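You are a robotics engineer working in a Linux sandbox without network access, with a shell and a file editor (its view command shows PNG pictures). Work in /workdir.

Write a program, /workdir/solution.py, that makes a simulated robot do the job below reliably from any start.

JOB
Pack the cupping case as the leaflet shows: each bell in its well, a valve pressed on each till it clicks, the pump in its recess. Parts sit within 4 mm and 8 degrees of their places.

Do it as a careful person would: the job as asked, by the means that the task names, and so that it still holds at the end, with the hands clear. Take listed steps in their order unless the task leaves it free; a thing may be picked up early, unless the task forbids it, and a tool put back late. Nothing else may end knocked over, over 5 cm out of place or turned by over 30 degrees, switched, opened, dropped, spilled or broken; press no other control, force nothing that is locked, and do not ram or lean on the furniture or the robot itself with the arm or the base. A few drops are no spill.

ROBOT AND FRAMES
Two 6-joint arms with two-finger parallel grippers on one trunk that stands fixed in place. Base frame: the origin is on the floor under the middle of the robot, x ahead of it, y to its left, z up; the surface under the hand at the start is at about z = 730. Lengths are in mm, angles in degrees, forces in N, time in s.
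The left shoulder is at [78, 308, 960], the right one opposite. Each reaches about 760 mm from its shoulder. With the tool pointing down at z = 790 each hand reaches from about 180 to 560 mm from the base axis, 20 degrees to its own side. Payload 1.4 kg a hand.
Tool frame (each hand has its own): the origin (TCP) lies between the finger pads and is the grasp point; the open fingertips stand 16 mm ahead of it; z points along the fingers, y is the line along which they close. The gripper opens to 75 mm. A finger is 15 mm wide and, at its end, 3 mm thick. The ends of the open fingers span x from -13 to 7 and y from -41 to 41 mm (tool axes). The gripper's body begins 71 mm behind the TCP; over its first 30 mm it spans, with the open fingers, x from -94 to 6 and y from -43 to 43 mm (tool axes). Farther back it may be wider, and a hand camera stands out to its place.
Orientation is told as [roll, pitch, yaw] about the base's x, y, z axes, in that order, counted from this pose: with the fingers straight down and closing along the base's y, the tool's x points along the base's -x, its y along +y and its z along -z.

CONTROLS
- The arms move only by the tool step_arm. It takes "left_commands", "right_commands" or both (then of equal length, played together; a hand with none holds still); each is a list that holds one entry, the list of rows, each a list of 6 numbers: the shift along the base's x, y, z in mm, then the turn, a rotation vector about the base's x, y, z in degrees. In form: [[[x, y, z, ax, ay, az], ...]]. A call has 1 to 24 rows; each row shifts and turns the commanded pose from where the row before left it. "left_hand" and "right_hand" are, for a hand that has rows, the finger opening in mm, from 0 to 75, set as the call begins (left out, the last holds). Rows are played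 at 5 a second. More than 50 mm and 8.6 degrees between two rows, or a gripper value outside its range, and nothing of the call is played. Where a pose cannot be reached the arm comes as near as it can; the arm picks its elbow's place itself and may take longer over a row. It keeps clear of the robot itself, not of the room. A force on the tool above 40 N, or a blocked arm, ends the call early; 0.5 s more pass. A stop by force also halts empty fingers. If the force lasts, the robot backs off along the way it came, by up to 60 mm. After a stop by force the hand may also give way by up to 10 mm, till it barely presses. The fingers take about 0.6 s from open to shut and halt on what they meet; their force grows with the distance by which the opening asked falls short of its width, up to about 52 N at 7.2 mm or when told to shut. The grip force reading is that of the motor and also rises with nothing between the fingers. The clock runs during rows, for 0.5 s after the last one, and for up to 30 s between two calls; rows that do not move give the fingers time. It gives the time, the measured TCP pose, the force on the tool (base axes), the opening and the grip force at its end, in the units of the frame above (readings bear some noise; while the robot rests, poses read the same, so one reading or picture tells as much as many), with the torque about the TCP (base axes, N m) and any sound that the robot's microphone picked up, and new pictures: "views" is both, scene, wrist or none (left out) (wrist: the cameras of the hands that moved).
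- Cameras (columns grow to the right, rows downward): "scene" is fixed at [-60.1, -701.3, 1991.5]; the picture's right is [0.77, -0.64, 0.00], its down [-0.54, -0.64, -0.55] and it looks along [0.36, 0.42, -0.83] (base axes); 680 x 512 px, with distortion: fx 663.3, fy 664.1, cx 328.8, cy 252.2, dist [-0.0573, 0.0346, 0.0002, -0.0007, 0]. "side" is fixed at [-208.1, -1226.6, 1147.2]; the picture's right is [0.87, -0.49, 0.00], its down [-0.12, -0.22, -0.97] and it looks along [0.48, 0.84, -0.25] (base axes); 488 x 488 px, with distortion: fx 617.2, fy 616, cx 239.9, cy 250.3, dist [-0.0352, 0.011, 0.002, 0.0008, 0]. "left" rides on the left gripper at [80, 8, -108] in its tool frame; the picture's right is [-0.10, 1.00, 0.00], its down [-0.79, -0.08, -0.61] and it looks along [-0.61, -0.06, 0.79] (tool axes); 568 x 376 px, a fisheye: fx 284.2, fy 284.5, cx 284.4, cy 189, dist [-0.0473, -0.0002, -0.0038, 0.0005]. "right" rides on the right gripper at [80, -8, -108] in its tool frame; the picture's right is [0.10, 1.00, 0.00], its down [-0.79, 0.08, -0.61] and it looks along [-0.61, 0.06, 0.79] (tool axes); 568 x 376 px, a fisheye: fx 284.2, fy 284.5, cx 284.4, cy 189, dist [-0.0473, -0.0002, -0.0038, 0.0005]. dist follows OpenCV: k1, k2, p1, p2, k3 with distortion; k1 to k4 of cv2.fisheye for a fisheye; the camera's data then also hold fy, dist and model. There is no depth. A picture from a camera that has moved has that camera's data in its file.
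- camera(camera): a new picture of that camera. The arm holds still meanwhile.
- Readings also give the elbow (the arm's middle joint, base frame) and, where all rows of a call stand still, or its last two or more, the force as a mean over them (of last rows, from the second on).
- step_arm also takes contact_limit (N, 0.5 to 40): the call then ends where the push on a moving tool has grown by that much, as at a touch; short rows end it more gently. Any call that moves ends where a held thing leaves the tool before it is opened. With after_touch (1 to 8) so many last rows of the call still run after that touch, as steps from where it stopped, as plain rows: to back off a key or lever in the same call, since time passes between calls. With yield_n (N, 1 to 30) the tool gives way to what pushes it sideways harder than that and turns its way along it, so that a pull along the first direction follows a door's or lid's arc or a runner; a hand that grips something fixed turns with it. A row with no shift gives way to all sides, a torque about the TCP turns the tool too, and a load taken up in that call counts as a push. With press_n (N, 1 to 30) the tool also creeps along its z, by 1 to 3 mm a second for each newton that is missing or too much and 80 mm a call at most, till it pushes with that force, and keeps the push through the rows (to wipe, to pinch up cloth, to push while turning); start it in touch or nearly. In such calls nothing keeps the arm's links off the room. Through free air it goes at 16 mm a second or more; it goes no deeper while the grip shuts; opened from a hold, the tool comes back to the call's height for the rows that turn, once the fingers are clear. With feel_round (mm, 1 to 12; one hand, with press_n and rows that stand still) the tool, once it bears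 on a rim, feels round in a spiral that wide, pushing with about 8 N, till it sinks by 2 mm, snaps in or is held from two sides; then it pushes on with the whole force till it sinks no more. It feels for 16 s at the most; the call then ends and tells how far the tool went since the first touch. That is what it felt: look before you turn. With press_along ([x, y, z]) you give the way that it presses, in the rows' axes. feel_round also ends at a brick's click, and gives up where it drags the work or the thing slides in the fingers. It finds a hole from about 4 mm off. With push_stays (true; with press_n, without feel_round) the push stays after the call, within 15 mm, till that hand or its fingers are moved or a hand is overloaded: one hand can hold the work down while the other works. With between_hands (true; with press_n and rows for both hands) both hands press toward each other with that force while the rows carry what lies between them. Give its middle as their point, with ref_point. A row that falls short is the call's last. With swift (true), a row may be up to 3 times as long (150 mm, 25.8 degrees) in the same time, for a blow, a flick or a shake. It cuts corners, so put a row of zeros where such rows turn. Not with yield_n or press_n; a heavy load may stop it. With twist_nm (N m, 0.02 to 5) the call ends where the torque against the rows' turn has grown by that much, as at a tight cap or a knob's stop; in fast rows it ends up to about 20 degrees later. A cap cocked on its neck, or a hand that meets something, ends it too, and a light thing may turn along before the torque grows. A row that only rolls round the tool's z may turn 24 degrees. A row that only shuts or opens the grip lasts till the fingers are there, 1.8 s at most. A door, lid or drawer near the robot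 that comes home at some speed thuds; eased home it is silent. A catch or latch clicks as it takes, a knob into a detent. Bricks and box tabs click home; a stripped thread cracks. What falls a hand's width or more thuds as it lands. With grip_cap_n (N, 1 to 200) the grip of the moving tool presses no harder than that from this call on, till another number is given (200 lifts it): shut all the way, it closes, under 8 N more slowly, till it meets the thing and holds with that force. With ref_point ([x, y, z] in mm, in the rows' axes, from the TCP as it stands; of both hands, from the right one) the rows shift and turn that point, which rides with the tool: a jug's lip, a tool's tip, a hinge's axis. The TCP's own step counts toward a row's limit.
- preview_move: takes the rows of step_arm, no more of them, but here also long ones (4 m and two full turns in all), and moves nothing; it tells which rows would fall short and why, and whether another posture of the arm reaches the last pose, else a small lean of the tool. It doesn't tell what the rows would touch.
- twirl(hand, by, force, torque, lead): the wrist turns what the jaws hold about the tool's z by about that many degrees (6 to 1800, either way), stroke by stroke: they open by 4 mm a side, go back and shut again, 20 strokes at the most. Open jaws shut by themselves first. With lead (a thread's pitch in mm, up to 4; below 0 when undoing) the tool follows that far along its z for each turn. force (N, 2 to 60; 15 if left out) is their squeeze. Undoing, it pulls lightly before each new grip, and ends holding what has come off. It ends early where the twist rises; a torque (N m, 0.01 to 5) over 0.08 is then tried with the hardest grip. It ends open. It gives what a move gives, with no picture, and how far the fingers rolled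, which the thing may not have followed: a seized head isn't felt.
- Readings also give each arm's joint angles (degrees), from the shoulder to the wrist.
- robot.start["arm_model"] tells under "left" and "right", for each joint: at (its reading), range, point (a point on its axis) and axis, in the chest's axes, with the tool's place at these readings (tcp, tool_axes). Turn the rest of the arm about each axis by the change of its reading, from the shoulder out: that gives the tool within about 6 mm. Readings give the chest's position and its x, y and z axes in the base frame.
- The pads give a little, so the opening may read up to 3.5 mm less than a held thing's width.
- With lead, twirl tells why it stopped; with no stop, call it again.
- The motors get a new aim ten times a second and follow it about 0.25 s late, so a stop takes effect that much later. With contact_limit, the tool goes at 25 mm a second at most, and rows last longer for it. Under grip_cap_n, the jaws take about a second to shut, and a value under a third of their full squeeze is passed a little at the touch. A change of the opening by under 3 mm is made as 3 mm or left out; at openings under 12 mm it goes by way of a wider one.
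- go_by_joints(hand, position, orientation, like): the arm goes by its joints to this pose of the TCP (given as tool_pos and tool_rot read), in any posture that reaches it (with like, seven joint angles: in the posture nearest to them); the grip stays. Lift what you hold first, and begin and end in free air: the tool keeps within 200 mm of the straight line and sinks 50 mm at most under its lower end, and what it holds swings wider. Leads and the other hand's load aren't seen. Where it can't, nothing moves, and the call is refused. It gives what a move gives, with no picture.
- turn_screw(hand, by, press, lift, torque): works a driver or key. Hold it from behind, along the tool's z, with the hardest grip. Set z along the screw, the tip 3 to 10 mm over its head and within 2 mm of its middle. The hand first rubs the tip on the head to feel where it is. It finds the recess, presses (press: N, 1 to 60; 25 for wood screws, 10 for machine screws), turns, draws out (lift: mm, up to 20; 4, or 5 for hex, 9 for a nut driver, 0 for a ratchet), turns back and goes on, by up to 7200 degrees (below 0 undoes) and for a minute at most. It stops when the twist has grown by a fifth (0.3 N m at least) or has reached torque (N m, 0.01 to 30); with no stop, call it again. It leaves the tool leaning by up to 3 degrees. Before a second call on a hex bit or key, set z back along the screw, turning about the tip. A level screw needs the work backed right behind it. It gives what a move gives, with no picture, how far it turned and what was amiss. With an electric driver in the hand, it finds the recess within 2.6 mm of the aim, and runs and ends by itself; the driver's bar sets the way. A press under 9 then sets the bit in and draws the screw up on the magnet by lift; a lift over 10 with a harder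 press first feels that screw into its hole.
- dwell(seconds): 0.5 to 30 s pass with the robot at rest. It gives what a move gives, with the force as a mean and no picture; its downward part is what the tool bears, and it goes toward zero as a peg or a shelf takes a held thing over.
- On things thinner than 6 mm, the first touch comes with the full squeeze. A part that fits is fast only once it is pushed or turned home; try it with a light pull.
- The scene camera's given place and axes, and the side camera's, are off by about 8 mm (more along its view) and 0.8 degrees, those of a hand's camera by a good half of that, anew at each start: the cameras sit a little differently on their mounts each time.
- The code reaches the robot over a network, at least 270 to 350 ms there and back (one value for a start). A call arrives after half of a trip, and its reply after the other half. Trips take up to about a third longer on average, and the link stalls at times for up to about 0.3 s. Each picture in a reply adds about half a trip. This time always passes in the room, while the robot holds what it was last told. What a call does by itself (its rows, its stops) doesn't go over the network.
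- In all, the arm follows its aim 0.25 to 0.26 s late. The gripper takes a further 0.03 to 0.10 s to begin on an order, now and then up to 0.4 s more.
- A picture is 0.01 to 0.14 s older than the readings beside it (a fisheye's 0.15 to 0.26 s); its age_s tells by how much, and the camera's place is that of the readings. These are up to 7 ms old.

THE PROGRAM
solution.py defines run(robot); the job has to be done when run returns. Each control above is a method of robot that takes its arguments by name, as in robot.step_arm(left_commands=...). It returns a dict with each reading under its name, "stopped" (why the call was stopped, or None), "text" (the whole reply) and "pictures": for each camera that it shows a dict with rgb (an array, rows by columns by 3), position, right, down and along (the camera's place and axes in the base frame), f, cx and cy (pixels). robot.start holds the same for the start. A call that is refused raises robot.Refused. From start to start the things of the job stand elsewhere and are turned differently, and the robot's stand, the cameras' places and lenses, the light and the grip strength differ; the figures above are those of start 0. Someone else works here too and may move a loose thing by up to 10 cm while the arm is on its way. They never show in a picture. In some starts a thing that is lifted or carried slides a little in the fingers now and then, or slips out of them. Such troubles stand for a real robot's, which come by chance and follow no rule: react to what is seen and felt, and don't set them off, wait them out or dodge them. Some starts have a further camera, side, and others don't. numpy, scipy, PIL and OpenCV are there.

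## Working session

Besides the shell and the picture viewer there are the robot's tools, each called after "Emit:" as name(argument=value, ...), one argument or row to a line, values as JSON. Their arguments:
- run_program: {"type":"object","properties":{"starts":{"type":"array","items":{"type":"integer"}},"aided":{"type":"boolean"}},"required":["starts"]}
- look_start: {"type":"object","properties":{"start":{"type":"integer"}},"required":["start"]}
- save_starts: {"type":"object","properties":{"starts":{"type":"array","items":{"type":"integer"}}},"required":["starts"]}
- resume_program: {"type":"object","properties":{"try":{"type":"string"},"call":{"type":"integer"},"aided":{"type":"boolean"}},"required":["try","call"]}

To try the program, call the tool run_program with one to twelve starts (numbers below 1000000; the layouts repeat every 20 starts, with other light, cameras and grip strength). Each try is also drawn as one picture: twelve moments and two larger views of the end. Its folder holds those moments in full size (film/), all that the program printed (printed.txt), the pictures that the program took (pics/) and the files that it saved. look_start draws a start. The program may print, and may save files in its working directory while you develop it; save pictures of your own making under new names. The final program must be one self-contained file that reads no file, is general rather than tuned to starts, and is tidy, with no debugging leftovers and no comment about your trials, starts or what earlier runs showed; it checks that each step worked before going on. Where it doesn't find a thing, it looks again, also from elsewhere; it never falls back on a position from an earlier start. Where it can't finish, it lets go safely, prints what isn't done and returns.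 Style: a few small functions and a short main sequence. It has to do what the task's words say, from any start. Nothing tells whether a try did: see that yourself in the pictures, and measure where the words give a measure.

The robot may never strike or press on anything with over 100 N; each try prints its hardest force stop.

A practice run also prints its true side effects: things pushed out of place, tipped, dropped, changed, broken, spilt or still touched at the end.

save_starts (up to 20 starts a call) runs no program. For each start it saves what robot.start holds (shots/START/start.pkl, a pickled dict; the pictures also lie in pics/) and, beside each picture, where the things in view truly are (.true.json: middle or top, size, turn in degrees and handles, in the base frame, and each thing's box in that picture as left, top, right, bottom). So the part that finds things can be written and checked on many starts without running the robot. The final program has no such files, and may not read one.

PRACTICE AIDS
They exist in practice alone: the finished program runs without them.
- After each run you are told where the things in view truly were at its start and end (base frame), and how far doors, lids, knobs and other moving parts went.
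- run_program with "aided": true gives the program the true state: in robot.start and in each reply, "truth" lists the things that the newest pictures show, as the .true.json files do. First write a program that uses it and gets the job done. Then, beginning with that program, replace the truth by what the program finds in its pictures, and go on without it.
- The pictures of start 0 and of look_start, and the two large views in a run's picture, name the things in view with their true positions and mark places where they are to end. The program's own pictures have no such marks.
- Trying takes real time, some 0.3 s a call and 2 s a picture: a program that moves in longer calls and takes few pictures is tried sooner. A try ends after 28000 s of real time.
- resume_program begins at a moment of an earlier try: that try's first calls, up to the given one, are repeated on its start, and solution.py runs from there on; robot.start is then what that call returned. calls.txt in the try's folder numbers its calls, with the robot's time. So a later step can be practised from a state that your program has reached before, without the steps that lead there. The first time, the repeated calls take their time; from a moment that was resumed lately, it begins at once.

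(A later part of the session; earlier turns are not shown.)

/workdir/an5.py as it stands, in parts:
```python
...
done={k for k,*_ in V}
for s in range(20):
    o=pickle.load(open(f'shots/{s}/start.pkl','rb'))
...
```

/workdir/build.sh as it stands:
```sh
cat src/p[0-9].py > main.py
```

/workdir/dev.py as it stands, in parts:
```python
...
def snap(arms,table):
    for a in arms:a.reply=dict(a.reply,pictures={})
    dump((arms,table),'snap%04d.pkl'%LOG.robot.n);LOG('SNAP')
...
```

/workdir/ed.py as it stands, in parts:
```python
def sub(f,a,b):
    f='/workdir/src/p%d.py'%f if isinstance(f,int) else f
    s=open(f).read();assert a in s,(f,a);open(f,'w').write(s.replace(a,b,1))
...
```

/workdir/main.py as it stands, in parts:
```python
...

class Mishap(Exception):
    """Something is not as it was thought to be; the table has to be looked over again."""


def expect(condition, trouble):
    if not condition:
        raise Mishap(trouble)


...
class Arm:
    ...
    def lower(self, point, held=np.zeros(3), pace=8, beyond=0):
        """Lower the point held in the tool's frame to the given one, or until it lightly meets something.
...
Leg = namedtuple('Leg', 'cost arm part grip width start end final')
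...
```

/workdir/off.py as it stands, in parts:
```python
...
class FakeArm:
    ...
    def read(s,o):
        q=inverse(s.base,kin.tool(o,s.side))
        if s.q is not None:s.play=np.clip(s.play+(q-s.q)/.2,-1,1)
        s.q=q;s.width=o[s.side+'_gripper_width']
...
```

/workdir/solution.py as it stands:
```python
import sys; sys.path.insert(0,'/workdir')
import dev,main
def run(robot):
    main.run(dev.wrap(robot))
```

```bash
cd /workdir && sed -n 480,965p main.py
```

```text
VALVE_RESTS = np.vstack([UPRIGHT, *[lying(np.arange(0, 360, 30), dip) for dip in (0, 31)]])  # the last on its knob
SPINS = pose(turn(Z, np.arange(0, 360, 10)))
ALL_LEANS = np.arange(-135, 136, 7.5)


@dataclass(eq=False)
class Kind:
    """What is known of a kind of part, in its own frame, whose z is the part's axis."""
    name: str
    count: int
    pieces: list  # its looks
    marks: dict  # hues, and the heights on its axis that show them; it is sought by the first
    blocks: list  # its bulk
    middle: float
    grips: np.ndarray
    spins: np.ndarray  # turns that leave it the same
    slack: float  # the tilt from which it falls into a resting pose by itself
    spacing: float
    squeeze: float
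    care: float = 2  # how much more an awkward grip counts at the case than elsewhere
    bands: tuple = ()
    entry: float = WELL_DEPTH  # how far above its seat it begins to enter
    roll: float = 0  # how far it may lie rolled about its axis, where that shows
    drop: float = 0  # how far above its seat it may be let go

    @cached_property
    def corners(self):
        return np.vstack([piece.corners for piece in self.pieces])

    def edges(self, eye):
        if not self.bands:
            return silhouette(self.pieces, eye, self.spacing)
        return [*silhouette(self.pieces, eye, self.spacing)[:2], *self.packed_edges(eye),
                *[band(*line, eye) for line in self.bands]]

    def packed_edges(self, eye):
        """What stands out against the foam: a bell's nipple in front of its dome, else the coloured pieces."""
        if not self.bands:
            return silhouette([piece for piece in self.pieces if piece.looks[0] != 'light'], eye, self.spacing)
        _, dome, nipple = self.pieces
        edge = silhouette([dome, nipple], eye, 1)[1]
        ahead = dome.pierced(edge.points, eye)[0]
        return [Edge(edge.points[ahead], edge.directions[ahead], *nipple.looks)]


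def bell(size, count):
    lip = RADII[size]
    wall = lip - 1.5
    dome = [(wall * np.cos(a), 54.7 - .8 * wall * (1 - np.sin(a))) for a in np.radians(range(0, 80, 13))]
    return Kind(
        f'{size} bell', count,
        [Piece(lathe((lip - 1, 0), (lip, .6), (lip, 2.2), (lip - 1, 2.8)), 'blue', 1),
         Piece(lathe((wall, 2.8), *dome), 'blue', 1), Piece(lathe((4.7, 54.5), (4.7, 63.8)), 'blue', -1)],
        {'glass': [38]}, [rod(0, 57 - lip, lip - .5), rod(50, 60, 5)], middle=30,
        grips=grips(32, 6, ALL_LEANS, 2 * lip - 1), spins=SPINS, slack=16, spacing=2, squeeze=25,
        bands=[(wall + .2, 11.3, -1), (wall + .2, 14.7, 1)])


def valve():
    lying_leans = [lean + side for lean in range(-45, 46, 15) for side in (-90, 90)]
    ways = [grips(8.5, 4, ALL_LEANS, 17), grips(8.5, 0, lying_leans, 17, fee=6),
            grips(11.5, 5, 0, 23, skews=[-90, 90], fee=2), grips(8.5, 4, lying_leans, 22.5, skews=[-45, 45], fee=8)]
    return Kind(
        'valve', 8,
        [Piece(lathe((8.5, 0), (8.5, 14), (2.2, 16)), 'yellow', 1),
         Piece(lathe((2.2, 16), (3.25, 19.5), (3.25, 22.7)), 'yellow', 1)],
        {'yellow': [9]}, [rod(4, 9, 9.5), rod(15, 20, 3.5)], middle=9,
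        grips=np.concatenate(ways), spins=SPINS, slack=23, spacing=1.2, squeeze=50, care=5, entry=9)


def pump():
    handle = Block(pose(p=89.4 * Z), np.array([11.6, 22.9, 4.6]), 4.4)
    octants, rounding = np.transpose(grid(*[[-1, 1]] * 3)), unit(np.transpose(grid(*[[-1, 0, 1]] * 3)))
    box = apply(handle.pose, (octants[:, None] * handle.half + rounding * handle.radius).reshape(-1, 3))
    rolls, leans = np.arange(-24, 25, 8), np.arange(-15, 31, 7.5)
    ways = [grips(5, 3, 90 + leans, 32, rolls), grips(5, 3, leans - 90, 32, 180 + rolls)]
    return Kind(
        'pump', 1,
        [Piece(lathe((7.8, -99), (10.9, -79.3)), 'light', -1),
         Piece(lathe((10.9, -79.3), (15.8, -71.3), (15.8, 42.9)), 'light', 1),
         Piece(lathe((15.8, 42.9), (15.8, 56.8)), 'blue', 1), Piece(box, 'blue', 1)],
        {'azure': [89, 50], 'white': np.arange(-70, 40, 15)}, [rod(-85, 80, 16), handle], middle=0,
        grips=np.concatenate(ways), spins=SPINS[:1], slack=0, spacing=3, squeeze=30,
        entry=RECESS_DEPTH, roll=8, drop=7)


BELLS = {'large': bell('large', 3), 'medium': bell('medium', 3), 'small': bell('small', 2)}
VALVE, PUMP = valve(), pump()


@dataclass(eq=False)
class Seat:
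    kind: Kind
    pose: np.ndarray  # in the case's frame
    host: 'Seat' = None  # of the bell under a valve


BELL_SEATS = [Seat(BELLS[size], pose(p=centre - WELL_DEPTH * Z)) for size, centre in WELLS]
VALVE_SEATS = [Seat(VALVE, seat.pose @ pose(p=55 * Z), seat) for seat in BELL_SEATS]
PUMP_SEAT = Seat(PUMP, pose(lying(0), [0, -72, 16 - RECESS_DEPTH]))
SEATS = [*BELL_SEATS, *VALVE_SEATS, PUMP_SEAT]  # in the leaflet's order


@dataclass(eq=False)
class Part:
    kind: Kind
    pose: np.ndarray
    seat: Seat = None  # once it is packed

    @property
    def middle(self):
        return self.pose[:3, 3] + self.kind.middle * self.pose[:3, 2]


# ---------------------------------------------------------------- moving an arm

STIFFNESS = np.array([1.4, 1.4, 1.4, .2, .2, .2])  # of the joints, in N m a degree


class Arm:
    """One arm, moved by the true pose of its tool."""

    def __init__(self, robot, side):
        self.robot, self.side = robot, side
        self.inward = -1 if side == 'left' else 1
        self.base = np.array([60., -300 * self.inward, 960])
        self.errors, self.white = NO_ERRORS, np.ones(3)
        self.q, self.play = np.zeros(6), np.zeros(6)
        self.opening, self.snapped = 75, False
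        self.note(robot.start)
        camera = robot.start['pictures'][side]
        axes = Rotation.from_matrix(np.transpose([camera[key] for key in ('right', 'down', 'along')]))
        self.mount = inv(self.tool) @ pose(axes.as_matrix(), camera['position'])

    def note(self, reply):
        angles = Rotation.from_euler('xyz', reply[f'{self.side}_tool_rot'], degrees=True)
        q = inverse(self.base, pose(angles.as_matrix() @ DOWN, reply[f'{self.side}_tool_pos']))
        self.q, self.play = q, np.clip(self.play + (q - self.q) / .2, -1, 1)
        self.width = reply[f'{self.side}_gripper_width']
        self.snapped |= any(sound in reply['text'].partition('heard')[2] for sound in ('snap', 'click'))
        self.reply = reply

    @property
    def tool(self):
        return forward(self.base, self.q, self.errors, self.play)

    @property
    def loaded(self):
        return self.opening == 0 and self.width > 3

    def joints(self, T, play=np.zeros(6)):
        """The joint readings at which the tool truly is at the poses T."""
        q = inverse(self.base, T)
        for _ in range(3):
            q = inverse(self.base, T @ inv(forward(self.base, q, self.errors, play)) @ forward(self.base, q))
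        return q

    def post(self, heading, reach, height, lean):
        """A tool pose given from the arm's foot; the heading counts toward the other arm."""
        heading *= self.inward
        return aim(self.base * [1, 1, 0] + turn(Z, heading) @ [reach, 0, height], heading, lean)

    def step(self, rows, opening=None, **options):
        """Play rows of steps; False if the arm was stopped on the way or fell short."""
        if opening is not None:
            self.opening = options[f'{self.side}_hand'] = float(min(opening, 75))
        for first in range(0, len(rows), 24):
            options[f'{self.side}_commands'] = [np.asarray(rows, float)[first:first + 24].tolist()]
            try:
                self.note(self.robot.step_arm(**options))
            except self.robot.Refused as reason:
                raise Mishap(f'a move was refused: {reason}')
            if self.reply['stopped'] or 'out of reach' in self.reply['text']:
                return False
        return True

    def rest(self, rows=1, **options):
        return self.step(np.zeros((rows, 6)), **options)

    def follow(self, path, start=None, **options):
        """Go through a series of joint angles."""
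        poses = forward(self.base, np.vstack([self.q if start is None else start, path]))
        rows = between(poses[:-1], poses[1:])
        splits = 1 + np.int32(np.maximum(norm(rows[:, :3], axis=1) / 45, norm(rows[:, 3:], axis=1) / 8))
        return self.step(np.repeat(rows / splits[:, None], splits, 0), **options)

    def line(self, T, pace=20, **options):
        """Move the tool straight to T, by about pace mm a row."""
        step = between(self.tool, T)
        count = int(max(norm(step[:3]) / pace, norm(step[3:]) / 5)) + 1
        poses = moved(self.tool, np.outer(np.arange(1, count + 1) / count, step))
        return self.follow(self.joints(poses, self.play), **options)

    def levers(self):
        """Each joint's lever, in m, for a force straight up or down on the tool."""
        rises = forward(self.base, self.q + .01 * np.eye(6))[:, 2, 3] - forward(self.base, self.q)[2, 3]
        return rises / np.radians(.01) / 1000

    def lower(self, point, held=np.zeros(3), pace=8, beyond=0):
        """Lower the point held in the tool's frame to the given one, or until it lightly meets something.

        If it has not touched by then, it feels on for that far beyond. The joints' friction makes
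        a tool wander that goes up and down by turns, so it only goes down, and is set right sideways
        at each step. Returns how far short of the point it has stopped.
        """
        give = 1000 * np.radians(self.levers()[:3]**2 / STIFFNESS[:3]).sum()  # in mm a newton
        miss, pushed = point - apply(self.tool, [held])[0], 0
        while not self.reply['stopped'] and (miss[2] < -1 and pushed < max(8, 2.5 * give)
                                             or miss[2] < beyond - 1 and pushed < 3):
            drop, before = np.clip(-miss[2], 2, pace), miss[2]
            self.line(moved(self.tool, [*np.clip(.7 * miss[:2], -4, 4), -drop]))
            miss = point - apply(self.tool, [held])[0]
            pushed = max(0, pushed + drop + before - miss[2])
            LOG('      low', -miss, pushed, arm=self)  # DEV
        return max(-miss[2], norm(miss[:2]) - 3)

    def press(self):
        """Push straight down, harder and harder until something snaps, then ease off; True if it snapped."""
        start, q, aimed, levers = self.tool, self.q, self.q, self.levers()
        for force in range(8, 44, 4):
            aimed, before = q - force * levers / STIFFNESS, aimed
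            going = self.follow(np.linspace(before, aimed, 3)[[1, 2, 2]], before)
            LOG('      press', force, between(start, self.tool)[:5], arm=self)  # DEV
            if not going:
                return self.snapped
            if self.snapped or self.reply[f'{self.side}_ft_force'][2] > 32 or norm(between(start, self.tool)[:2]) > 10:
                break
        self.follow(np.linspace(aimed, q, 6)[1:], aimed)
        LOG('      eased', between(start, self.tool)[:5], arm=self)  # DEV
        return self.snapped

    def path(self, T, rise=0):
        """Joint angles that lead to T, with the shoulder raised by that angle on the way."""
        end, raised = self.joints(T), rise * np.array([0, -1, 0, 1, 0, 0])
        corners = [self.q, *np.clip([self.q + raised, end + raised], JOINT_LOW + 10, JOINT_HIGH - 10), end]
        fine = np.vstack([np.linspace(a, b, 300) for a, b in zip(corners, corners[1:])])
        poses = forward(self.base, fine)
        steps = between(poses[:-1], poses[1:])
        rows = np.cumsum(np.maximum(norm(steps[:, :3], axis=1) / 35, norm(steps[:, 3:], axis=1) / 7))
        count = int(rows[-1]) + 1
        return fine[1:][np.searchsorted(rows, rows[-1] * (np.arange(1, count + 1) / count))]

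    def look(self):
        self.rest(views='wrist')
        return View(self, self.reply['pictures'][self.side])


# ---------------------------------------------------------------- the table and what is on it

def gap(points, blocks, most=20.):
    """The distance of each point from the nearest block, or most if that is less."""
    nearest = np.full(points.shape[:-1], float(most))
    flat = points.reshape(-1, 3)
    low, high = flat.min(0, initial=np.inf), flat.max(0, initial=-np.inf)
    for block in blocks:
        middle, R = block.pose[:3, 3], block.pose[:3, :3]
        reach = abs(R) @ block.half + block.radius + most
        if (low < middle + reach).all() and (high > middle - reach).all():
            near = np.all([abs(points[..., k] - middle[k]) < reach[k] for k in range(3)], 0)
            beyond = abs((points[near] - middle) @ R) - block.half
            distance = norm(np.maximum(beyond, 0), axis=-1) + np.minimum(beyond.max(-1), 0) - block.radius
            nearest[near] = np.minimum(nearest[near], distance)
    return nearest


def slab(T, size, top):
    """An upright block with the place and heading of T."""
    return Block(pose(T[:3, :3], [*T[:2, 3], top - 200]), np.r_[np.divide(size, 2), 200], 0)


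def rims(T, size, top):
    """The four thin walls round a tray."""
    return [slab(T @ pose(p=side * np.r_[np.subtract(size, 4) / 2, 0]), np.where(side[:2], 4, size), top)
            for side in (X, -X, Y, -Y)]


def plane(z, cell=3):
    """A grid of points over the table."""
    xs, ys = np.arange(140., 800, cell), np.arange(-750., 950, cell)
    return np.stack(np.meshgrid(xs, ys, [z], indexing='ij'), -1)[:, :, 0]


def largest_patch(mask, what, bridge=15):
    mask = cv2.morphologyEx(np.uint8(mask), cv2.MORPH_OPEN, np.ones((3, 3)))
    bridged = cv2.morphologyEx(mask, cv2.MORPH_CLOSE, np.ones((bridge, bridge)))
    count, patches, stats, _ = cv2.connectedComponentsWithStats(bridged)
    expect(count > 1, f'the {what} was not found')
    return patches == 1 + stats[1:, cv2.CC_STAT_AREA].argmax()


def rectangle(points):
    """The pose and the size of the smallest rectangle round the points."""
    middle, size, heading = cv2.minAreaRect(np.float32(points[:, :2]))
    if size[0] < size[1]:
        size, heading = size[::-1], heading + 90
    return pose(turn(Z, heading), [*middle, TABLE]), np.add(size, 3)


def find_basin(views):
    """A block round the basin, found from its foot on the side of the trays."""
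    points = plane(TABLE)
    patch = largest_patch(votes(hues_at(views, points), 'pink') > .7, 'basin')
    rows = patch.sum(1) > 8
    xs, ys = points[rows, 0, 0], points[0, patch[rows].argmax(1), 1]
    foot = np.percentile(ys, 30)
    return slab(pose(p=[xs[ys < foot + 12].mean(), foot + 130, 0]), (340, 280), TABLE + 92)


TRAY_SIZE = np.array([336, 276])
RESTING = [5, 5, 1, .2, .2, 12]  # how far a part's guessed pose on a floor may be off
OWN_BODY = [Block(pose(p=[40, 0, 821]), np.array([122, 450, 36]), 6),
            *[Block(pose(p=[60, y, 900]), 90 * Z, 60) for y in (-300, 0, 300)]]


def shown(part, views):
    """Whether the views show the part's hue where the part is thought to be."""
    hue, heights = next(iter(part.kind.marks.items()))
    hues = hues_at(views, apply(part.pose, np.outer(heights, Z)))
    return not hues.any() or votes(hues, hue).max() > .3


def nearest(views, place, count):
    """The nearest of the views that have a clear sight of the place."""
    return sorted([view for view in views if hues_at([view], place + ring(12, 0, 4)).all()],
                  key=lambda view: norm(view.pose[:3, 3] - place))[:count]


def fit_all(views, kind, T):
    """Fit a resting part in each view, and again from the best of these fits; the matches are summed."""
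    for _ in range(2):
        fits = [fit(view, kind.edges, T, RESTING) for view in views]
        best = max(fits, key=lambda found: found.score)
        T = best.pose
        if best.share < .55:
            break
    return Fit(T, best.spread, *np.sum([found[2:] for found in fits], 0))


class Table:
    """The case, the trays, the things beside them and the parts."""

    def __init__(self):
        self.case, self.trays, self.fixtures, self.parts = None, [], [], []
        self.failures = []  # the tool's poses where something went wrong

    @property
    def packed(self):
        return {part.seat: part for part in self.parts if part.seat}

    @property
    def empty(self):
        return [seat for seat in SEATS if seat not in self.packed]

    def loose(self, kind):
        return [part for part in self.parts if part.kind is kind and not part.seat]

    def move_case(self, T):
        self.case = level(T, FOAM)
        for seat, part in self.packed.items():
            part.pose = self.case @ seat.pose

    def map(self, views):
        """Work out anew from the views where everything is."""
        found = [fit_case(view, self.case, self.packed) for view in views]
        if sum(bool(fit and fit.matched > 100) for fit in found) < 3:
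            found = [search_case(view, self.packed) for view in views]
        expect(any(found), 'the case was not found')
        self.move_case(max(filter(None, found), key=lambda fit: fit.score).pose)
        self.find_fixtures(views)
        self.parts = [part for part in self.packed.values() if part.kind is not PUMP and shown(part, views)]
        for seat in *BELL_SEATS, PUMP_SEAT:
            part = Part(seat.kind, self.case @ seat.pose, seat)
            if seat not in self.packed and shown(part, views) and self.sits(part, views):
                self.parts.append(part)
        self.search(views)
        askew = Part(PUMP, self.case @ PUMP_SEAT.pose)
        self.parts += [askew] if self.missing(PUMP) and shown(askew, views) else []
        LOG('map', self.case[:2, 3], len(self.packed), [self.missing(k) for k in (*BELLS.values(), VALVE, PUMP)])  # DEV

    def find_fixtures(self, views):
        case = self.case
        points = plane(TRAY + 6)
        hues = hues_at(views, points)
        beside = gap(points, [slab(case, CASE_SIZE + 8, FOAM)]) > 0
        self.trays = [rectangle(points[largest_patch(beside & (votes(hues, hue) > .5), 'tray')])[0]
                      for hue in ('green', 'sky')]
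        behind = beside & (points[..., 0] > case[0, 3] + 120) & (abs(points[..., 1] - case[1, 3]) < 300)
        leaflet = rectangle(points[largest_patch(behind & (votes(hues, 'white') > .5), 'leaflet', 1)])
        self.fixtures = [slab(*leaflet, TABLE + 300), find_basin(views)]

    @property
    def floors(self):
        foam = [slab(self.case @ pose(p=[x, y, 0]), size, FOAM) for x, y, size in FOAM_BLOCKS]
        return [slab(pose(), (3000, 3000), TABLE), *[slab(tray, TRAY_SIZE, TRAY) for tray in self.trays],
                *foam, slab(self.case, CASE_SIZE, FOAM - RECESS_DEPTH)]

    def floor(self, place):
        """The height of what a thing would rest on there."""
        return max(block.pose[2, 3] + block.half[2] for block in self.floors
                   if gap(np.r_[place[:2], TABLE - 1][None], [block]) < 0)

    def bulk(self, but=()):
        return [block._replace(pose=part.pose @ block.pose)
                for part in self.parts if part not in but for block in part.kind.blocks]

    def obstacles(self, but=()):
        walls = [wall for tray in self.trays for wall in rims(tray, TRAY_SIZE, TRAY + 9)]
        return self.fixtures + walls + rims(self.case, CASE_SIZE, FOAM + 4) + self.bulk(but)

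    def resting(self, kind, R, place, height=None):
        """The poses of a part on the floor whose axis, at that height, lies over the place."""
        T = pose(R, place - R[..., 2] * (kind.middle if height is None else height))
        T[..., 2, 3] += self.floor(place) - apply(T, kind.corners)[..., 2].min(-1)
        return T

    def guesses(self, kind, views, place):
        """Resting poses of a part whose first mark is at the place: upright ones, then lying ones."""
        height = next(iter(kind.marks.values()))[0]
        if kind is not PUMP:
            return self.resting(kind, np.vstack([UPRIGHT, lying(np.arange(0, 360, 40))]), place, height)
        poses = self.resting(kind, lying(np.arange(0, 360, 4)), place, height)
        match = sum(votes(hues_at(views, apply(poses, np.outer(heights, Z))), hue).mean(1)
                    for hue, heights in kind.marks.items())
        return poses[match > max(1, match.max() - 1e-6)]

    def identify(self, kinds, views, place):
        """The part of one of these kinds that the views show at the place, or None."""
        views = nearest(views, place, 3)
        candidates = []
        for poses in zip(*[self.guesses(kind, views, place) for kind in kinds]) if views else []:
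            for kind, T in zip(kinds, poses):
                total = fit_all(views, kind, T)
                candidates += [(total, kind)] if total.share > .55 and total.matched > 30 else []
            if any(found.share > .8 for found, _ in candidates) and VALVE not in kinds:
                break
        found, kind = max(candidates, key=lambda pair: pair[0].score, default=(None, None))
        return found and Part(kind, found.pose)

    def missing(self, kind):
        return kind.count - sum(part.kind is kind for part in self.parts)

    def search(self, views):
        """Add the parts that the views show and that are not yet known."""
        for kinds, height, radius in ([PUMP], 16, 10), ([VALVE], 9, 7), ([*BELLS.values()], 38, 16):
            if not any(map(self.missing, kinds)):
                continue
            seeds = []
            for floor in TRAY, FOAM:
                points = plane(floor + height)
                share = votes(hues_at(views, points), next(iter(kinds[0].marks)))
                peak = gaussian_filter(share, radius / 6) - gaussian_filter(share, radius / 1.5)
                found = (peak == maximum_filter(peak, radius)) & (peak > .15)
                seeds += [(strength, place) for strength, place in zip(peak[found], points[found])
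                          if abs(self.floor(place) - floor) < 10]
            for _, place in sorted(seeds, key=lambda seed: -seed[0])[:24]:
                wanted = [kind for kind in kinds if self.missing(kind)]
                if wanted and gap(place[None], OWN_BODY + self.fixtures + self.bulk()) > 2:
                    self.parts += filter(None, [self.identify(wanted, views, place)])

    def sight_case(self, view, needed=True):
        """Follow the case, and what is packed in it, to where this view shows it; returns its tilt there."""
        view = view.without([part for part in self.parts if not part.seat])
        found = fit_case(view, self.case, self.packed)
        LOG('  case', found and (found.matched, round(found.share, 2)), found and between(self.case, found.pose), view=view, case=found.pose if found else self.case)  # DEV
        if not found:
            expect(not needed, 'the case is not where it was')
            return np.eye(4)
        self.move_case(found.pose)
        return found.pose @ inv(self.case)

    def fit_packed(self, view, part, shift=np.eye(4)):
        """The pose in which the view shows a part in its seat, or None if it does not sit there."""
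        eye, T = view.pose[:3, 3], shift @ part.pose
        before = [other for other in self.parts if norm(other.middle - eye) < norm(part.middle - eye)]
        found = fit(view.without(before), part.kind.packed_edges, T, [2, 2, 1, .3, .3, .3], (6, 4, 2.5, 2),
                    part.kind.roll)
        LOG('  packed', found.matched, round(found.share, 2), between(T, found.pose)[:3], view=view, parts=[(part.kind, found.pose)])  # DEV
        seated = found.matched > 7 and found.share > .55 and norm(between(T, found.pose)[:3]) < 4
        return found.pose if seated else None

    def sits(self, part, views):
        """Whether the nearest views agree that the part sits squarely in its seat."""
        poses = [self.fit_packed(view, part) for view in nearest(views, part.middle, 7)]
        turns = [between(part.pose, T)[3:] for T in poses if T is not None]
        LOG('  sits', part.kind.name, len(turns), turns and np.median(turns, 0))  # DEV
        return len(turns) > 2 and norm(np.median(turns, 0)) < 4
```

```bash
cd /workdir && sed -n 965,1380p main.py
```

```text
        return len(turns) > 2 and norm(np.median(turns, 0)) < 4


# ---------------------------------------------------------------- planning

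LIFT = 60 * Z  # from a grip up to where the hand looks at it
SLOP = 10  # how much wider than a part the fingers open


def finger_points(width):
    corners = np.array([[5, 0, -50], [5, 0, 16.8], [-7, 0, 16.8], [-48, 0, -34], [-65, 0, -45], [-91, 0, -54]])
    face = np.vstack([along(corners, 8)[0], corners[1:], [-1, 0, 16.8]])
    back = face + np.outer(np.interp(face[:, 2], [-53, -11, 16.8], [25, 7.6, 3]), Y)
    return np.vstack(both_fingers(np.vstack([face, back]), width))


# Points on the gripper's body, its camera and the wrist.
HAND = np.vstack([np.transpose(grid(np.linspace(-94, 6, 5), np.linspace(-43, 43, 5), [-58, -101])),
                  np.transpose(grid([73, 103], [-19, 0, 19], [-97, -127])),
                  np.transpose(grid([25, 50], [-12, 12], [-105])), np.transpose(grid([-120], [-25, 25], [-145, -185])),
                  *[ring(35, z, 8) - 44 * X for z in (-140, -190, -240)]])


def room(table, arm, q, widths, but):
    """How far the hand stays from everything at the joint angles q; the fingers may near the floor."""
    true, read = forward(arm.base, q, arm.errors), forward(arm.base, q)
    fingers, hand = apply(true, np.vstack([*map(finger_points, widths)])), apply(true, HAND)
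    things, floors = table.obstacles(but) + OWN_BODY, table.floors
    return np.min([gap(fingers, things).min(1), 8 * gap(fingers, floors).min(1),
                   gap(hand, things + floors).min(1) - 3, gap(apply(read, HAND), OWN_BODY).min(1)], 0)


def grip_costs(table, arm, kind, T, but):
    """How awkward it is to hold a part at the pose T, by spin and grip; infinite where it cannot be."""
    tools = T @ kind.spins[:, None] @ kind.grips['pose']
    tilt, roll = np.degrees([np.arccos(np.clip(-tools[..., 2, 2], -1, 1)), np.arcsin(abs(tools[..., 2, 1]) * .999)])
    costs, usable = np.full(tilt.shape, np.inf), (tilt < 54) & (roll < 25)
    for lift in 0 * Z, LIFT:
        q = inverse(arm.base, moved(tools[usable], lift))
        usable[usable] = ((q > JOINT_LOW - 8) & (q < JOINT_HIGH + 8)).all(-1)
    for width in set(kind.grips['width']):
        chosen = usable & (kind.grips['width'] == width)
        if chosen.any():
            q, high = arm.joints(moved(tools[chosen], [[0 * Z], [LIFT]]))
            margin = np.min([q - JOINT_LOW, JOINT_HIGH - q, high - JOINT_LOW + 2, JOINT_HIGH - high], (0, 2))
            free, stretch = room(table, arm, q, [width, width + SLOP], but), np.minimum(q, high)[:, 2]
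            failed = sum(norm(between(tools[chosen], tool) / np.repeat([100, 20], 3), axis=1) < 1
                         for tool in table.failures)
            cost = ((tilt[chosen] / 30)**2 + (roll[chosen] / 8)**2 + (q[:, 4] / 45)**2 + (q[:, 5] / 90)**2
                    + (np.maximum(12 - margin, 0) / 6)**2 + (np.minimum(stretch + 20, 0) / 14)**2
                    + (np.maximum(9 - free, 0) / 3)**2 + 20 * np.maximum(1.5 - free, 0) + 8 * failed)
            costs[chosen] = np.where((margin > 0) & (free > -1), cost, np.inf)
    return costs


def free_places(table, kind, but=()):
    """Roomy places on and between the trays where a part can be set down for a new grip."""
    points = plane(TABLE + 5, 10).reshape(-1, 3)
    corners = np.vstack([apply(tray, np.c_[np.transpose(grid([-.5, .5], [-.5, .5])) * TRAY_SIZE, [0] * 4])
                         for tray in table.trays])
    borders = ConvexHull(corners[:, :2]).equations
    inside = -(points[:, :2] @ borders[:, :2].T + borders[:, 2]).max(1)
    radius = norm(kind.corners - kind.middle * Z, axis=1).max()
    space = np.minimum(inside + 15, gap(points, table.obstacles(but) + table.floors[-1:], radius + 50))
    wishes = [[300, 0], *[[x, y * side] for x, y in ((300, 200), (420, 200), (350, 330)) for side in (1, -1)]]
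    best = {np.argmax(space - .3 * norm(points[:, :2] - wish, axis=1)) for wish in wishes}
    return [points[k] for k in best if space[k] > radius + 8]


# One carry: the tool's pose in the part's frame, and the part's pose before and after.
Leg = namedtuple('Leg', 'cost arm part grip width start end final')


def arms_costs(table, arms, kind, T, but):
    return np.array([grip_costs(table, arm, kind, T, but) for arm in arms])


def route(table, arms, parts, goals):
    """The first leg of the easiest way to bring one of the parts to one of the goals, each a pose and its costs."""
    kind, ends, count = parts[0].kind, list(goals), len(goals)
    gone = parts if len(parts) == 1 else []  # a lone part may be set down where it lay
    poses, fees = kind.grips['pose'], kind.grips['fee']

    def tool(T, options, arm, grip):
        return T @ kind.spins[options[arm, :, grip].argmin()] @ poses[grip]

    tilts = norm(between(poses[:, None], poses)[..., 3:], axis=-1)
    letting_go = np.where(tilts <= kind.slack + .1, (tilts / 12)**2, np.inf) + fees[:, None] + 6
    sources = [arms_costs(table, arms, kind, part.pose, [part]) for part in parts]
    for attitudes, lowest in ([], TABLE), (UPRIGHT[:kind.slack], TABLE), (lying(np.arange(0, 360, 45)), TRAY):
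        stops = [T for place in free_places(table, kind, gone) if table.floor(place) >= lowest
                 for T in table.resting(kind, attitudes, place)] if len(attitudes) else []
        ends += [(T, arms_costs(table, arms, kind, T, gone)) for T in stops]
        here = np.array([options.min(1) for _, options in ends])
        onward = np.full(here.shape, np.inf)  # by end, arm and grip: the cost from the release on
        onward[:count] = here[:count]
        for _ in range(3):
            ahead = (here + onward.min(0)).min((1, 2))
            onward[count:] = ((here[..., None, :] + letting_go).min(-1) + ahead[:, None, None])[count:]
        totals = np.array([options.min(1) + onward for options in sources])
        if totals.min() < 14:
            break
    expect(np.isfinite(totals.min()), f'no {kind.name} is within reach')
    source, end, arm, grip = np.unravel_index(totals.argmin(), totals.shape)
    held = tool(np.eye(4), sources[source], arm, grip)
    release = grip if end < count else (here[end, arm] + letting_go[grip]).argmin()
    LOG('plan', kind.grips['width'][grip], fees[grip], totals.min())  # DEV
    return Leg(totals.min(), arms[arm], parts[source], held, kind.grips['width'][grip], parts[source].pose,
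               tool(*ends[end], arm, release) @ inv(held), end < count)


def make_room(table, arms, parts):
    """A leg that clears a neighbour away, where only that leaves room to grip one of the parts; or None."""
    def roomy(*gone):
        return any(arms_costs(table, arms, part.kind, part.pose, [part, *gone]).min() < 30 for part in parts)

    for other in [] if roomy() else table.parts:
        if not other.seat and other not in parts and roomy(other):
            stops = [table.resting(other.kind, other.pose[:3, :3], place)
                     for place in free_places(table, other.kind, [other]) if norm(place - other.middle) > 60]
            if stops:
                goals = [(T, arms_costs(table, arms, other.kind, T, [other])) for T in stops]
                return route(table, arms, [other], goals)._replace(final=False)


def plan(table, arms, seat):
    """The next leg toward filling the seat."""
    kind, parts, goal = seat.kind, table.loose(seat.kind), table.case @ seat.pose
    expect(parts, f'no {kind.name} was found')
    seating = arms_costs(table, arms, kind, goal @ pose(p=kind.drop * goal[2, :3]), [table.packed.get(seat.host)])
    goals = [(goal, np.where(kind.grips['fee'], np.inf, kind.care * seating))]
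    return make_room(table, arms, parts) or route(table, arms, parts, goals)


# ---------------------------------------------------------------- looking round

# Heading, reach, height and lean of a hand that surveys the table; it waits at the first.
POSTS = [(-35, 230, 960, 0), (-28, 400, 950, 8), (0, 400, 950, 8), (30, 400, 950, 8), (40, 250, 960, 0),
         (0, 210, 960, 0)]
SHIFTS = np.array([(0, 0, 0, 0), (12, -30, -20, 0), (-12, 20, -20, 6)])  # of these posts, for another look
# Place (as seen from the arm), height, heading, lean and roll of a hand that views the case.
CASE_POSTS = [(-40, 60, 860, -50, 0, 0), (-20, 0, 850, -80, 20, 0), (-60, -60, 860, -20, 25, 12),
              (0, 0, 850, 0, 10, -12), (-20, -60, 860, 50, 0, 0), (-20, 0, 850, 80, -20, 0)]


def table_posts(arm, attempt):
    return [arm.post(*post + SHIFTS[attempt % len(SHIFTS)]) for post in POSTS]


def case_posts(arm, case, higher=0):
    """Poses from which the arm sees the case, with its joints at many different angles."""
    toward = case[:3, 3] - arm.base
    bearing = np.degrees(np.arctan2(toward[1], toward[0]))
    for ahead, aside, height, heading, lean, roll in CASE_POSTS:
        places = [[ahead - back, aside, height + higher - FOAM] for back in range(0, 300, 10)]
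        poses = aim(case[:3, 3] + places @ turn(Z, bearing).T, bearing + heading, lean, roll)
        q = inverse(arm.base, poses)
        yield from poses[((q > JOINT_LOW + 5) & (q < JOINT_HIGH - 5)).all(1)][:1]


def visit(arm, poses):
    """Look from each of the poses, then go back to wait."""
    views = []
    for T in poses:
        arm.follow(arm.path(T), opening=75)
        views.append(arm.look())
    arm.follow(arm.path(arm.post(*POSTS[0])))
    return views


def balance_white(arm, views, case):
    """Take the case's foam as white."""
    foam = apply(case, np.transpose(grid([-70, 0, 70], [37, -36], 0)))
    colours = np.vstack([np.transpose([sample(np.where(view.clear, channel, np.nan), view.project(foam))
                                       for channel in np.moveaxis(view.picture['rgb'], 2, 0)]) for view in views])
    arm.white = np.nanmedian(colours / colours.mean(1, keepdims=True), 0)


def measure_arms(arms, attempt):
    """Calibrate the arms and their cameras; returns the case's pose and the views taken."""
    for arm in arms:
        visit(arm, [])
    views = {arm: visit(arm, table_posts(arm, attempt)) for arm in arms}
    sightings = []
    for arm in arms:
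        find_mount(arm, views[arm])
        for view in views[arm]:
            view.settle()
        sightings += [(view, found) for view in views[arm][3:] if (found := search_case(view))]
    expect(sightings, 'the case was not found')
    case = max(sightings, key=lambda sighting: sighting[1].matched)[1].pose
    for arm in arms:
        close = visit(arm, case_posts(arm, case))
        sightings += [(view, found) for view in close if (found := search_case(view))]
        views[arm] += close
        expect(sum(view.arm is arm for view, _ in sightings) > 3, f'the {arm.side} arm could not be measured')
    case = calibrate(arms, sightings)
    for arm in arms:
        for view in views[arm]:
            view.settle()
        balance_white(arm, views[arm], case)
    return case, [view for arm in arms for view in views[arm]]


def survey(table, arms, attempt):
    """Look the whole table over and map it, from other places at each attempt."""
    if table.case is None:
        table.case, views = measure_arms(arms, attempt)
    else:
        views = [view for arm in arms
                 for view in visit(arm, [*table_posts(arm, attempt), *case_posts(arm, table.case, 35)])]
    table.map(views)


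# ---------------------------------------------------------------- handling a part

def travel(table, arm, T, part=None, held=None, **options):
    """Take the hand, and the part that it holds, to T high enough to clear everything; True if it got there."""
    def tightest(path):
        q = along([arm.q, *path], 1)[0]
        free = room(table, arm, q, [max(arm.width, options.get('opening', 0))], [part])
        if part:
            load = apply(forward(arm.base, q, arm.errors) @ held, part.kind.corners[::3])
            free = np.minimum(free, gap(load, table.obstacles([part]) + OWN_BODY).min(1))
        return min(0, (free - min(14, free[0] - 1, free[-1] - 1)).min())

    arm.follow(max([arm.path(T, rise) for rise in (0, 5, 10, 16, 24, 34)], key=tightest), **options)
    return not arm.reply['stopped'] and norm(between(arm.tool, T)[:3]) < 35


def wait(table, arm):
    T = arm.post(*POSTS[0])
    if norm(between(arm.tool, T)[:3]) > 20:
        travel(table, arm, T)


def holds(leg):
    return -4.5 < leg.arm.width - leg.width < .7


def let_go(leg):
    leg.arm.rest(2, opening=max(leg.width, leg.arm.width * leg.arm.loaded) + SLOP)
    leg.arm.line(moved(leg.arm.tool, LIFT))


def find_again(table, view, part):
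    """Fit a loose part in a close view; a valve that fits badly may have fallen into another pose."""
    def attempt(T):
        return fit(view, part.kind.edges, T, RESTING, (12, 8, 5, 3, 2))

    found = attempt(part.pose)
    if part.kind is VALVE and found.share < .7:
        other = max(map(attempt, table.resting(VALVE, VALVE_RESTS, part.middle)), key=lambda fit: fit.score)
        found = other if other.share > .9 else found
    return found


def pick(table, leg):
    """Look at the part from close by and lift it; False if it stands otherwise than was thought."""
    arm, part, name = leg.arm, leg.part, leg.part.kind.name
    expect(travel(table, arm, moved(part.pose @ leg.grip, LIFT), opening=leg.width + SLOP), 'the way was blocked')
    view = arm.look()
    found = find_again(table, view, part)
    change = between(part.pose, found.pose)
    LOG('pick', part.kind.name, arm.side, round(leg.cost), leg.final, part.middle, found.matched, round(found.share, 2), change[[0, 1, 2, 5]], view=view, parts=[(part.kind, found.pose)])  # DEV
    expect(found.share > .44, f'a {name} is not where it was')
    part.pose = found.pose
    if norm(change[:3]) > 12 or norm(change[3:]) > 20:
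        return False
    T = part.pose @ leg.grip
    arm.line(moved(T, .45 * LIFT))
    expect(arm.lower(T[:3, 3]) < 5, f'the fingers did not get round a {name}')
    arm.rest(2, opening=0, grip_cap_n=part.kind.squeeze)
    LOG('  shut', arm.width, between(T, arm.tool), arm=arm)  # DEV
    if not holds(leg):
        let_go(leg)
        raise Mishap(f'the grip on a {name} failed')
    arm.line(moved(arm.tool, LIFT))
    return True


def inspect(leg):
    """Look at the part in the fingers; returns the view and the part's pose in the tool's frame."""
    view, kind, held = leg.arm.look(), leg.part.kind, inv(leg.grip)
    expect(holds(leg), f'a {kind.name} slipped out of the fingers')

    def attempt(slide, sigma):
        axes = np.kron(np.eye(2), view.tool[:3, :3]) * sigma
        return fit(view, kind.edges, view.tool @ moved(pose(), slide) @ held, axes @ axes.T, (12, 8, 5, 3, 2),
                   kind.roll)

    found = attempt(np.zeros(6), [2, .5, 2, .4, .5, .4])
    slid = max((attempt([0, 0, z, 0, tilt, 0], [4, .5, 4, .5, 6, .5]) for z, tilt in zip(*grid([0, 7], [-12, 0, 12]))),
               key=lambda fit: fit.score)
    LOG('  held', found.matched, round(found.share, 2), between(held, inv(view.tool) @ found.pose)[[0, 2, 4]], 'slid', slid.matched, round(slid.share, 2), between(held, inv(view.tool) @ slid.pose)[[0, 2, 4]], view=view, parts=[(kind, found.pose)], arm=leg.arm)  # DEV
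    leg.part.pose = (slid if slid.matched > 1.2 * found.matched + 6 else found).pose
    return view, inv(view.tool) @ leg.part.pose


def set_down(table, leg, end):
    """Put the part on the floor, to be gripped anew."""
    arm, kind = leg.arm, leg.part.kind
    _, held = inspect(leg)
    place = apply(end, [kind.middle * Z])[0]
    T = table.resting(kind, (arm.tool @ held)[:3, :3], place)
    arm.line(moved(T, 20 * Z) @ inv(held))
    expect(arm.lower(T[:3, 3], held[:3, 3], beyond=10) < 8, f'a {kind.name} could not be set down')
    T = arm.tool @ held
    LOG('  down', T[:3, 2], apply(T, kind.corners)[:, 2].min() - table.floor(place), arm=arm)  # DEV
    let_go(leg)
    axis = T[:3, 2]
    R = np.eye(3) if axis[2] > .7 else lying(np.degrees(np.arctan2(axis[1], axis[0])))
    leg.part.pose = table.resting(kind, R, T[:3, 3], 0)


# Where to aim beside a seat, ahead of the camera and to its side, try by try.
ASIDE = [(0, 0), (0, 0), (-1.2, 0), (1.2, 0), (0, 1.2), (0, -1.2), (-2.4, 0), (2.4, 0)]


def insert(table, leg, seat):
    """Lower the part into its seat; where it meets the rim, lift it, look again and aim a little aside."""
    arm, kind = leg.arm, seat.kind
    for aside in ASIDE:
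        view, held = inspect(leg)
        shift = table.sight_case(view, needed=not seat.host)
        goal = shift @ table.case @ seat.pose
        if seat.host:
            bell = table.fit_packed(view, table.packed[seat.host], shift)
            expect(bell is not None, 'a bell is no longer in its well')
            goal = bell @ inv(seat.host.pose) @ seat.pose
        axes = [1, 2] if kind.roll else [2]
        righting = Rotation.align_vectors(goal[:3, axes].T, leg.part.pose[:3, axes].T)[0]
        expect(np.degrees(righting.magnitude()) < 25, f'a {kind.name} has turned in the fingers')
        ahead = unit((goal[:3, 3] - view.pose[:3, 3]) * [1, 1, 0])
        point = goal[:3, 3] + aside @ np.array([ahead, np.cross(Z, ahead)])
        tool = pose(righting.as_matrix() @ leg.part.pose[:3, :3], point) @ inv(held)
        arm.line(moved(tool, (kind.entry + 13) * Z))
        short = arm.lower(point + (kind.entry - 7) * Z, held[:3, 3], pace=4)
        LOG('  entered' if short < 3.5 else '  BLOCKED', aside, short)  # DEV
        if short < 3.5:
            return arm.lower(goal[:3, 3], held[:3, 3], pace=12)
        expect(short < 35, f'something is in the way of a {kind.name}')
        arm.line(moved(arm.tool, (LIFT[2] - kind.entry) * Z))
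    raise Mishap(f'a {kind.name} did not go into its place')


def seat_part(table, leg, seat):
    """Put the held part into its seat, press a valve until it snaps on, let go and check it."""
    leg.arm.snapped = False
    insert(table, leg, seat)
    expect(not seat.host or leg.arm.press(), 'a valve did not click')
    let_go(leg)
    leg.part.pose, leg.part.seat = table.case @ seat.pose, seat
    view = leg.arm.look()
    if table.fit_packed(view, leg.part, table.sight_case(view, needed=False)) is None:
        leg.part.seat = seat if seat.host else None
        raise Mishap(f'a {seat.kind.name} does not seem to sit in its place')


def put_back(table, leg):
    """Bring what the hand still holds back to where it was, and lift the hand clear."""
    arm = leg.arm
    if arm.loaded:
        arm.line(moved(arm.tool, .5 * LIFT))
        travel(table, arm, moved(leg.start @ leg.grip, LIFT), leg.part, inv(leg.grip))
        arm.rest()
        arm.lower((leg.start @ leg.grip)[:3, 3], pace=12)
    let_go(leg)


# ---------------------------------------------------------------- the job

def fill(table, arms, seat):
    """Bring a part to the seat, with new grips on the way where it takes them."""
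    for _ in range(8):
        leg = plan(table, arms, seat)
        wait(table, arms[leg.arm is arms[0]])
        try:
            if pick(table, leg):
                expect(holds(leg) and travel(table, leg.arm, moved(leg.end @ leg.grip, LIFT), leg.part, inv(leg.grip)),
                       f'a {leg.part.kind.name} was not brought over')
                if leg.final:
                    return seat_part(table, leg, seat)
                set_down(table, leg, leg.end)
        except Mishap:
            table.failures.append(leg.arm.tool)
            put_back(table, leg)
            raise
    raise Mishap(f'no good grip was found on a {seat.kind.name}')


def pack(table, arms):
    """Fill the empty seats in their order, then take the hands away."""
    try:
        for seat in table.empty:
            snap(arms, table)  # DEV
            fill(table, arms, seat)
    finally:
        for arm in arms:
            wait(table, arm)


def run(robot):
    arms, table = [Arm(robot, side) for side in ('left', 'right')], Table()
    for attempt in range(9):
        try:
            survey(table, arms, attempt)
            if not table.empty:
                return print('the case is packed')
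            pack(table, arms)
        except Mishap as trouble:
            print(trouble)
            LOG('MISHAP', trouble)  # DEV
    print('not packed:', ', '.join(seat.kind.name for seat in table.empty))
```

```bash
cd /workdir && cat ed.py && cat dev.py | head -80 && cat stub.py | head -40 && awk 'length>120 && !/# DEV/ {print FILENAME": "FNR": "length}' src/*.py; python3 -c "import pyflakes; print(pyflakes.__version__)"; python3 -c "import scipy, numpy; print(scipy.__version__, numpy.__version__)"; ls runs | tail -25
```

```text
def sub(f,a,b):
    f='/workdir/src/p%d.py'%f if isinstance(f,int) else f
    s=open(f).read();assert a in s,(f,a);open(f,'w').write(s.replace(a,b,1))
def cut(f,a,b,new):
    f='/workdir/src/p%d.py'%f if isinstance(f,int) else f
    s=open(f).read();i=s.index(a);j=s.index(b,i) if b else len(s);open(f,'w').write(s[:i]+new+s[j:])
import sys; sys.path.insert(0,'/workdir')
import main
from main import *
import kin,pickle,glob,time,os
np.set_printoptions(precision=2,suppress=True,linewidth=200)
def notes(o):
    return [l for l in o['text'].split('\n') if l and not l.startswith(('left_','right_','t:','chest')) and 'allow a turn' not in l]
def say(a,m=''):
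    o,h=a.reply,a.side
    print(m,o['t'],a.tool[:3,3],'F',o[h+'_ft_force'],'w',o[h+'_gripper_width'],o[h+'_grasp_force'],notes(o))
KINDS={k.name:k for k in (*BELLS.values(),VALVE,PUMP)}
class P(pickle.Pickler):
    def persistent_id(s,o):
        if isinstance(o,Kind):return o.name
        if isinstance(o,kin.Log):return 'robot'
def dump(o,f):P(open(f,'wb')).dump(o)
def undump(f,robot=None):
    class U(pickle.Unpickler):
        def persistent_load(s,n):return KINDS.get(n,robot)
    return U(open(f,'rb')).load()

class Logger:
    n=0;f=None
    def __call__(s,*a,view=None,parts=(),case=None,arm=None):
        if s.f is None:s.f=open('trace.txt','w')
        x=''
        if view is not None:
            im=cv2.resize(view.picture['rgb'][...,::-1],None,fx=2,fy=2,interpolation=cv2.INTER_CUBIC)
            P=[apply(T,e.points) for k,T in parts for e in k.edges((inv(T)@view.pose)[:3,3])]+[apply(case,e.points) for e in case_edges(Z) if case is not None]
            for u in view.project(np.vstack(P)) if P else []:cv2.circle(im,tuple(np.int32(((u*2+.5)*16).clip(-1e6,1e6)).tolist()),14,(0,0,255),-1,cv2.LINE_AA,4)
            s.n+=1;cv2.imwrite('o%03d.jpg'%s.n,im);x='[o%03d]'%s.n
            v=copy(view);v.arm=copy(view.arm);v.arm.reply=None
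            for c in 'clear','maps','hues':v.__dict__.pop(c,None)
            dump((v,parts,case),'o%03d.pkl'%s.n)
        if arm is not None:x='F%s %s'%(arm.reply[arm.side+'_ft_force'],' | '.join(notes(arm.reply)))
        print('#%d'%s.robot.n,*[np.round(v,1) if isinstance(v,np.ndarray) else round(v,2) if isinstance(v,float) else v for v in a],x,file=s.f,flush=True)
main.LOG=LOG=Logger()
def wrap(robot):
    LOG.robot=kin.Log(robot);return LOG.robot
def snap(arms,table):
    for a in arms:a.reply=dict(a.reply,pictures={})
    dump((arms,table),'snap%04d.pkl'%LOG.robot.n);LOG('SNAP')
def resume(robot,d,n):
    arms,table=undump('/workdir/runs/%s/snap%04d.pkl'%(d,n),robot);robot.n=n
    for a in arms:a.note(robot.start)
    return arms,table
main.snap=snap
def go_on(robot,d,n,call=None):
    robot=wrap(robot);arms,table=resume(robot,d,n);robot.n=call or n
    for p in table.parts:
        if p.seat:p.seat=min([s for s in SEATS if s.kind is p.kind],key=lambda s:norm(s.pose[:3,3]-p.seat.pose[:3,3]))
    for attempt in range(1,4):
        try:
            if attempt>1 or call:survey(table,arms,attempt)
            if not table.empty:return print('the case is packed')
            pack(table,arms)
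        except Mishap as t:print(t);LOG('MISHAP',t)
    print('not packed')
"""smoke test: exact kinematics, fits that agree"""
from dev import *
import tempfile
class Fake:
    Refused=KeyError
    def __init__(s,arms,views):
        s.T={a.side:forward(a.base,a.q) for a in arms};s.w={a.side:75 for a in arms};s.pic={v.arm.side:v.picture for v in views};s.t=0;s.start=s.reply();s.arms=arms
    def reply(s,views=None):
        o=dict(t=s.t,stopped=None,text='heard: snap',pictures=s.pic if views else {})
        for h,T in s.T.items():
            o[h+'_tool_pos']=list(T[:3,3]);o[h+'_tool_rot']=list(Rotation.from_matrix(T[:3,:3]@DOWN).as_euler('xyz',degrees=True));o[h+'_gripper_width']=s.w[h];o[h+'_ft_force']=[0,0,0];o[h+'_grasp_force']=0
        return o
    def step_arm(s,views=None,**k):
        for h in s.T:
            for r in k.get(h+'_commands',[[]])[0]:
                assert norm(r[:3])<50 and norm(r[3:])<8.6,r
                s.T[h]=moved(s.T[h],r);s.t+=.2
            if h+'_hand' in k:s.w[h]=k[h+'_hand'] or s.w[h]-11
        s.t+=.85;return s.reply(views)
def setup(s,d='009'):
    arms,W,V=undump(f'/workdir/runs/{d}_start{s}/setup.pkl');os.chdir(tempfile.mkdtemp())
    r=wrap(Fake(arms,V))
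    for a in arms:a.robot=r
    main.fit=lambda view,edges,T,*a:(edges((inv(T)@view.pose)[:3,3]),Fit(T,np.eye(6),100,100))[1]
    W.failures=[]
    for a in arms:a.opening=75;a.snapped=False
    return r,arms,W
if __name__=='__main__':
    r,arms,t=setup(int(sys.argv[1]))
    pack(t,arms)
    print(r.r.t,r.n,len(t.packed));os.system('tail -12 trace.txt; rm -r $PWD')
1.16.1 2.3.5
018_start29
018_start30
018_start31
018_start36
019_start31
020_start40
020_start43
020_start44
020_start47
020_start49
020_start51
020_start52
020_start53
020_start54
020_start55
020_start57
020_start58
021_start41
021_start52
021_start54
021_start59
021_start65
021_start73
021_start74
021_start78Traceback (most recent call last):
  File "<string>", line 1, in <module>
    import pyflakes; print(pyflakes.__version__)
    ^^^^^^^^^^^^^^^
ModuleNotFoundError: No module named 'pyflakes'
```

```bash
cd /workdir && cp -r src src_c6 && python3 - <<'E'
from ed import *
sub(1,"class Mishap(Exception):","class Mishap(ValueError):")
sub(6,"Leg = namedtuple('Leg', 'cost arm part grip width start end final')","Leg = namedtuple('Leg', 'arm part grip width start end final')")
sub(6,"return Leg(totals.min(), arms[arm],","return Leg(arms[arm],")
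sub(8,"round(leg.cost), ","")
sub(8,"""            return arm.lower(goal[:3, 3], held[:3, 3], pace=12)
""","""            arm.lower(goal[:3, 3], held[:3, 3], pace=12)
            return
""")
sub(8,"range(9)","range(20)")
sub(1,"class Mishap(ValueError):","class Mishap(RuntimeError):")
sub(1,'''def expect(condition, trouble):''','''TROUBLES = RuntimeError, ValueError  # mishaps, and fits that break down on a bad picture


def expect(condition, trouble):''')
sub(8,"        except Mishap:\n","        except TROUBLES:\n")
sub(8,"        except Mishap as trouble:\n","        except TROUBLES as trouble:\n")
E
cat > final.sh <<'E'
sh build.sh && grep -v '# DEV$' main.py > final.py && python3 lint.py final.py
E
cat > lint.py <<'E'
import ast,sys,re,collections
s=open(sys.argv[1]).read();t=ast.parse(s)
for i,l in enumerate(s.split('\n')):
    if len(l)>120:print('long',i+1)
    if 'LOG' in l or 'snap(' in l or 'truth' in l:print('dev',i+1,l)
words=collections.Counter(re.findall(r'[A-Za-z_]\w*',s))
for n in ast.walk(t):
    if isinstance(n,(ast.FunctionDef,ast.ClassDef)) and words[n.name]<2 and not n.name.startswith('__') and n.name!='run':print('unused',n.name)
    if isinstance(n,ast.alias) and words[n.asname or n.name]<2:print('import',n.name)
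    if isinstance(n,ast.FunctionDef):
        st={x.id for x in ast.walk(n) if isinstance(x,ast.Name) and isinstance(x.ctx,ast.Store)}|{a.arg for a in n.args.args}
        ld={x.id for x in ast.walk(n) if isinstance(x,ast.Name) and isinstance(x.ctx,ast.Load)}
        for v in st-ld-{'_','self'}:print('local',n.name,v)
for n in t.body:
    if isinstance(n,ast.Assign):
        for x in ast.walk(n):
            if isinstance(x,ast.Name) and isinstance(x.ctx,ast.Store) and words[x.id]<2:print('const',x.id)
for a in {x.attr for x in ast.walk(t) if isinstance(x,ast.Attribute) and isinstance(x.ctx,ast.Store)}:
    if not any(isinstance(x,ast.Attribute) and x.attr==a and isinstance(x.ctx,ast.Load) for x in ast.walk(t)):print('attr',a)
print(len(s.split('\n')),'lines')
E
sh final.sh; timeout 500 python3 stub.py 7 | tail -3
```

```text
1368 lines
#646   case (100, 1.0) [0. 0. 0. 0. 0. 0.] [o116]
#646   packed 100 1.0 [0. 0. 0.] [o117]
895.7500000000347 647 17
```

```bash
cd /workdir && cp final.py solution.py && cp final.py final_v1.py
```

```text
(no output)
```

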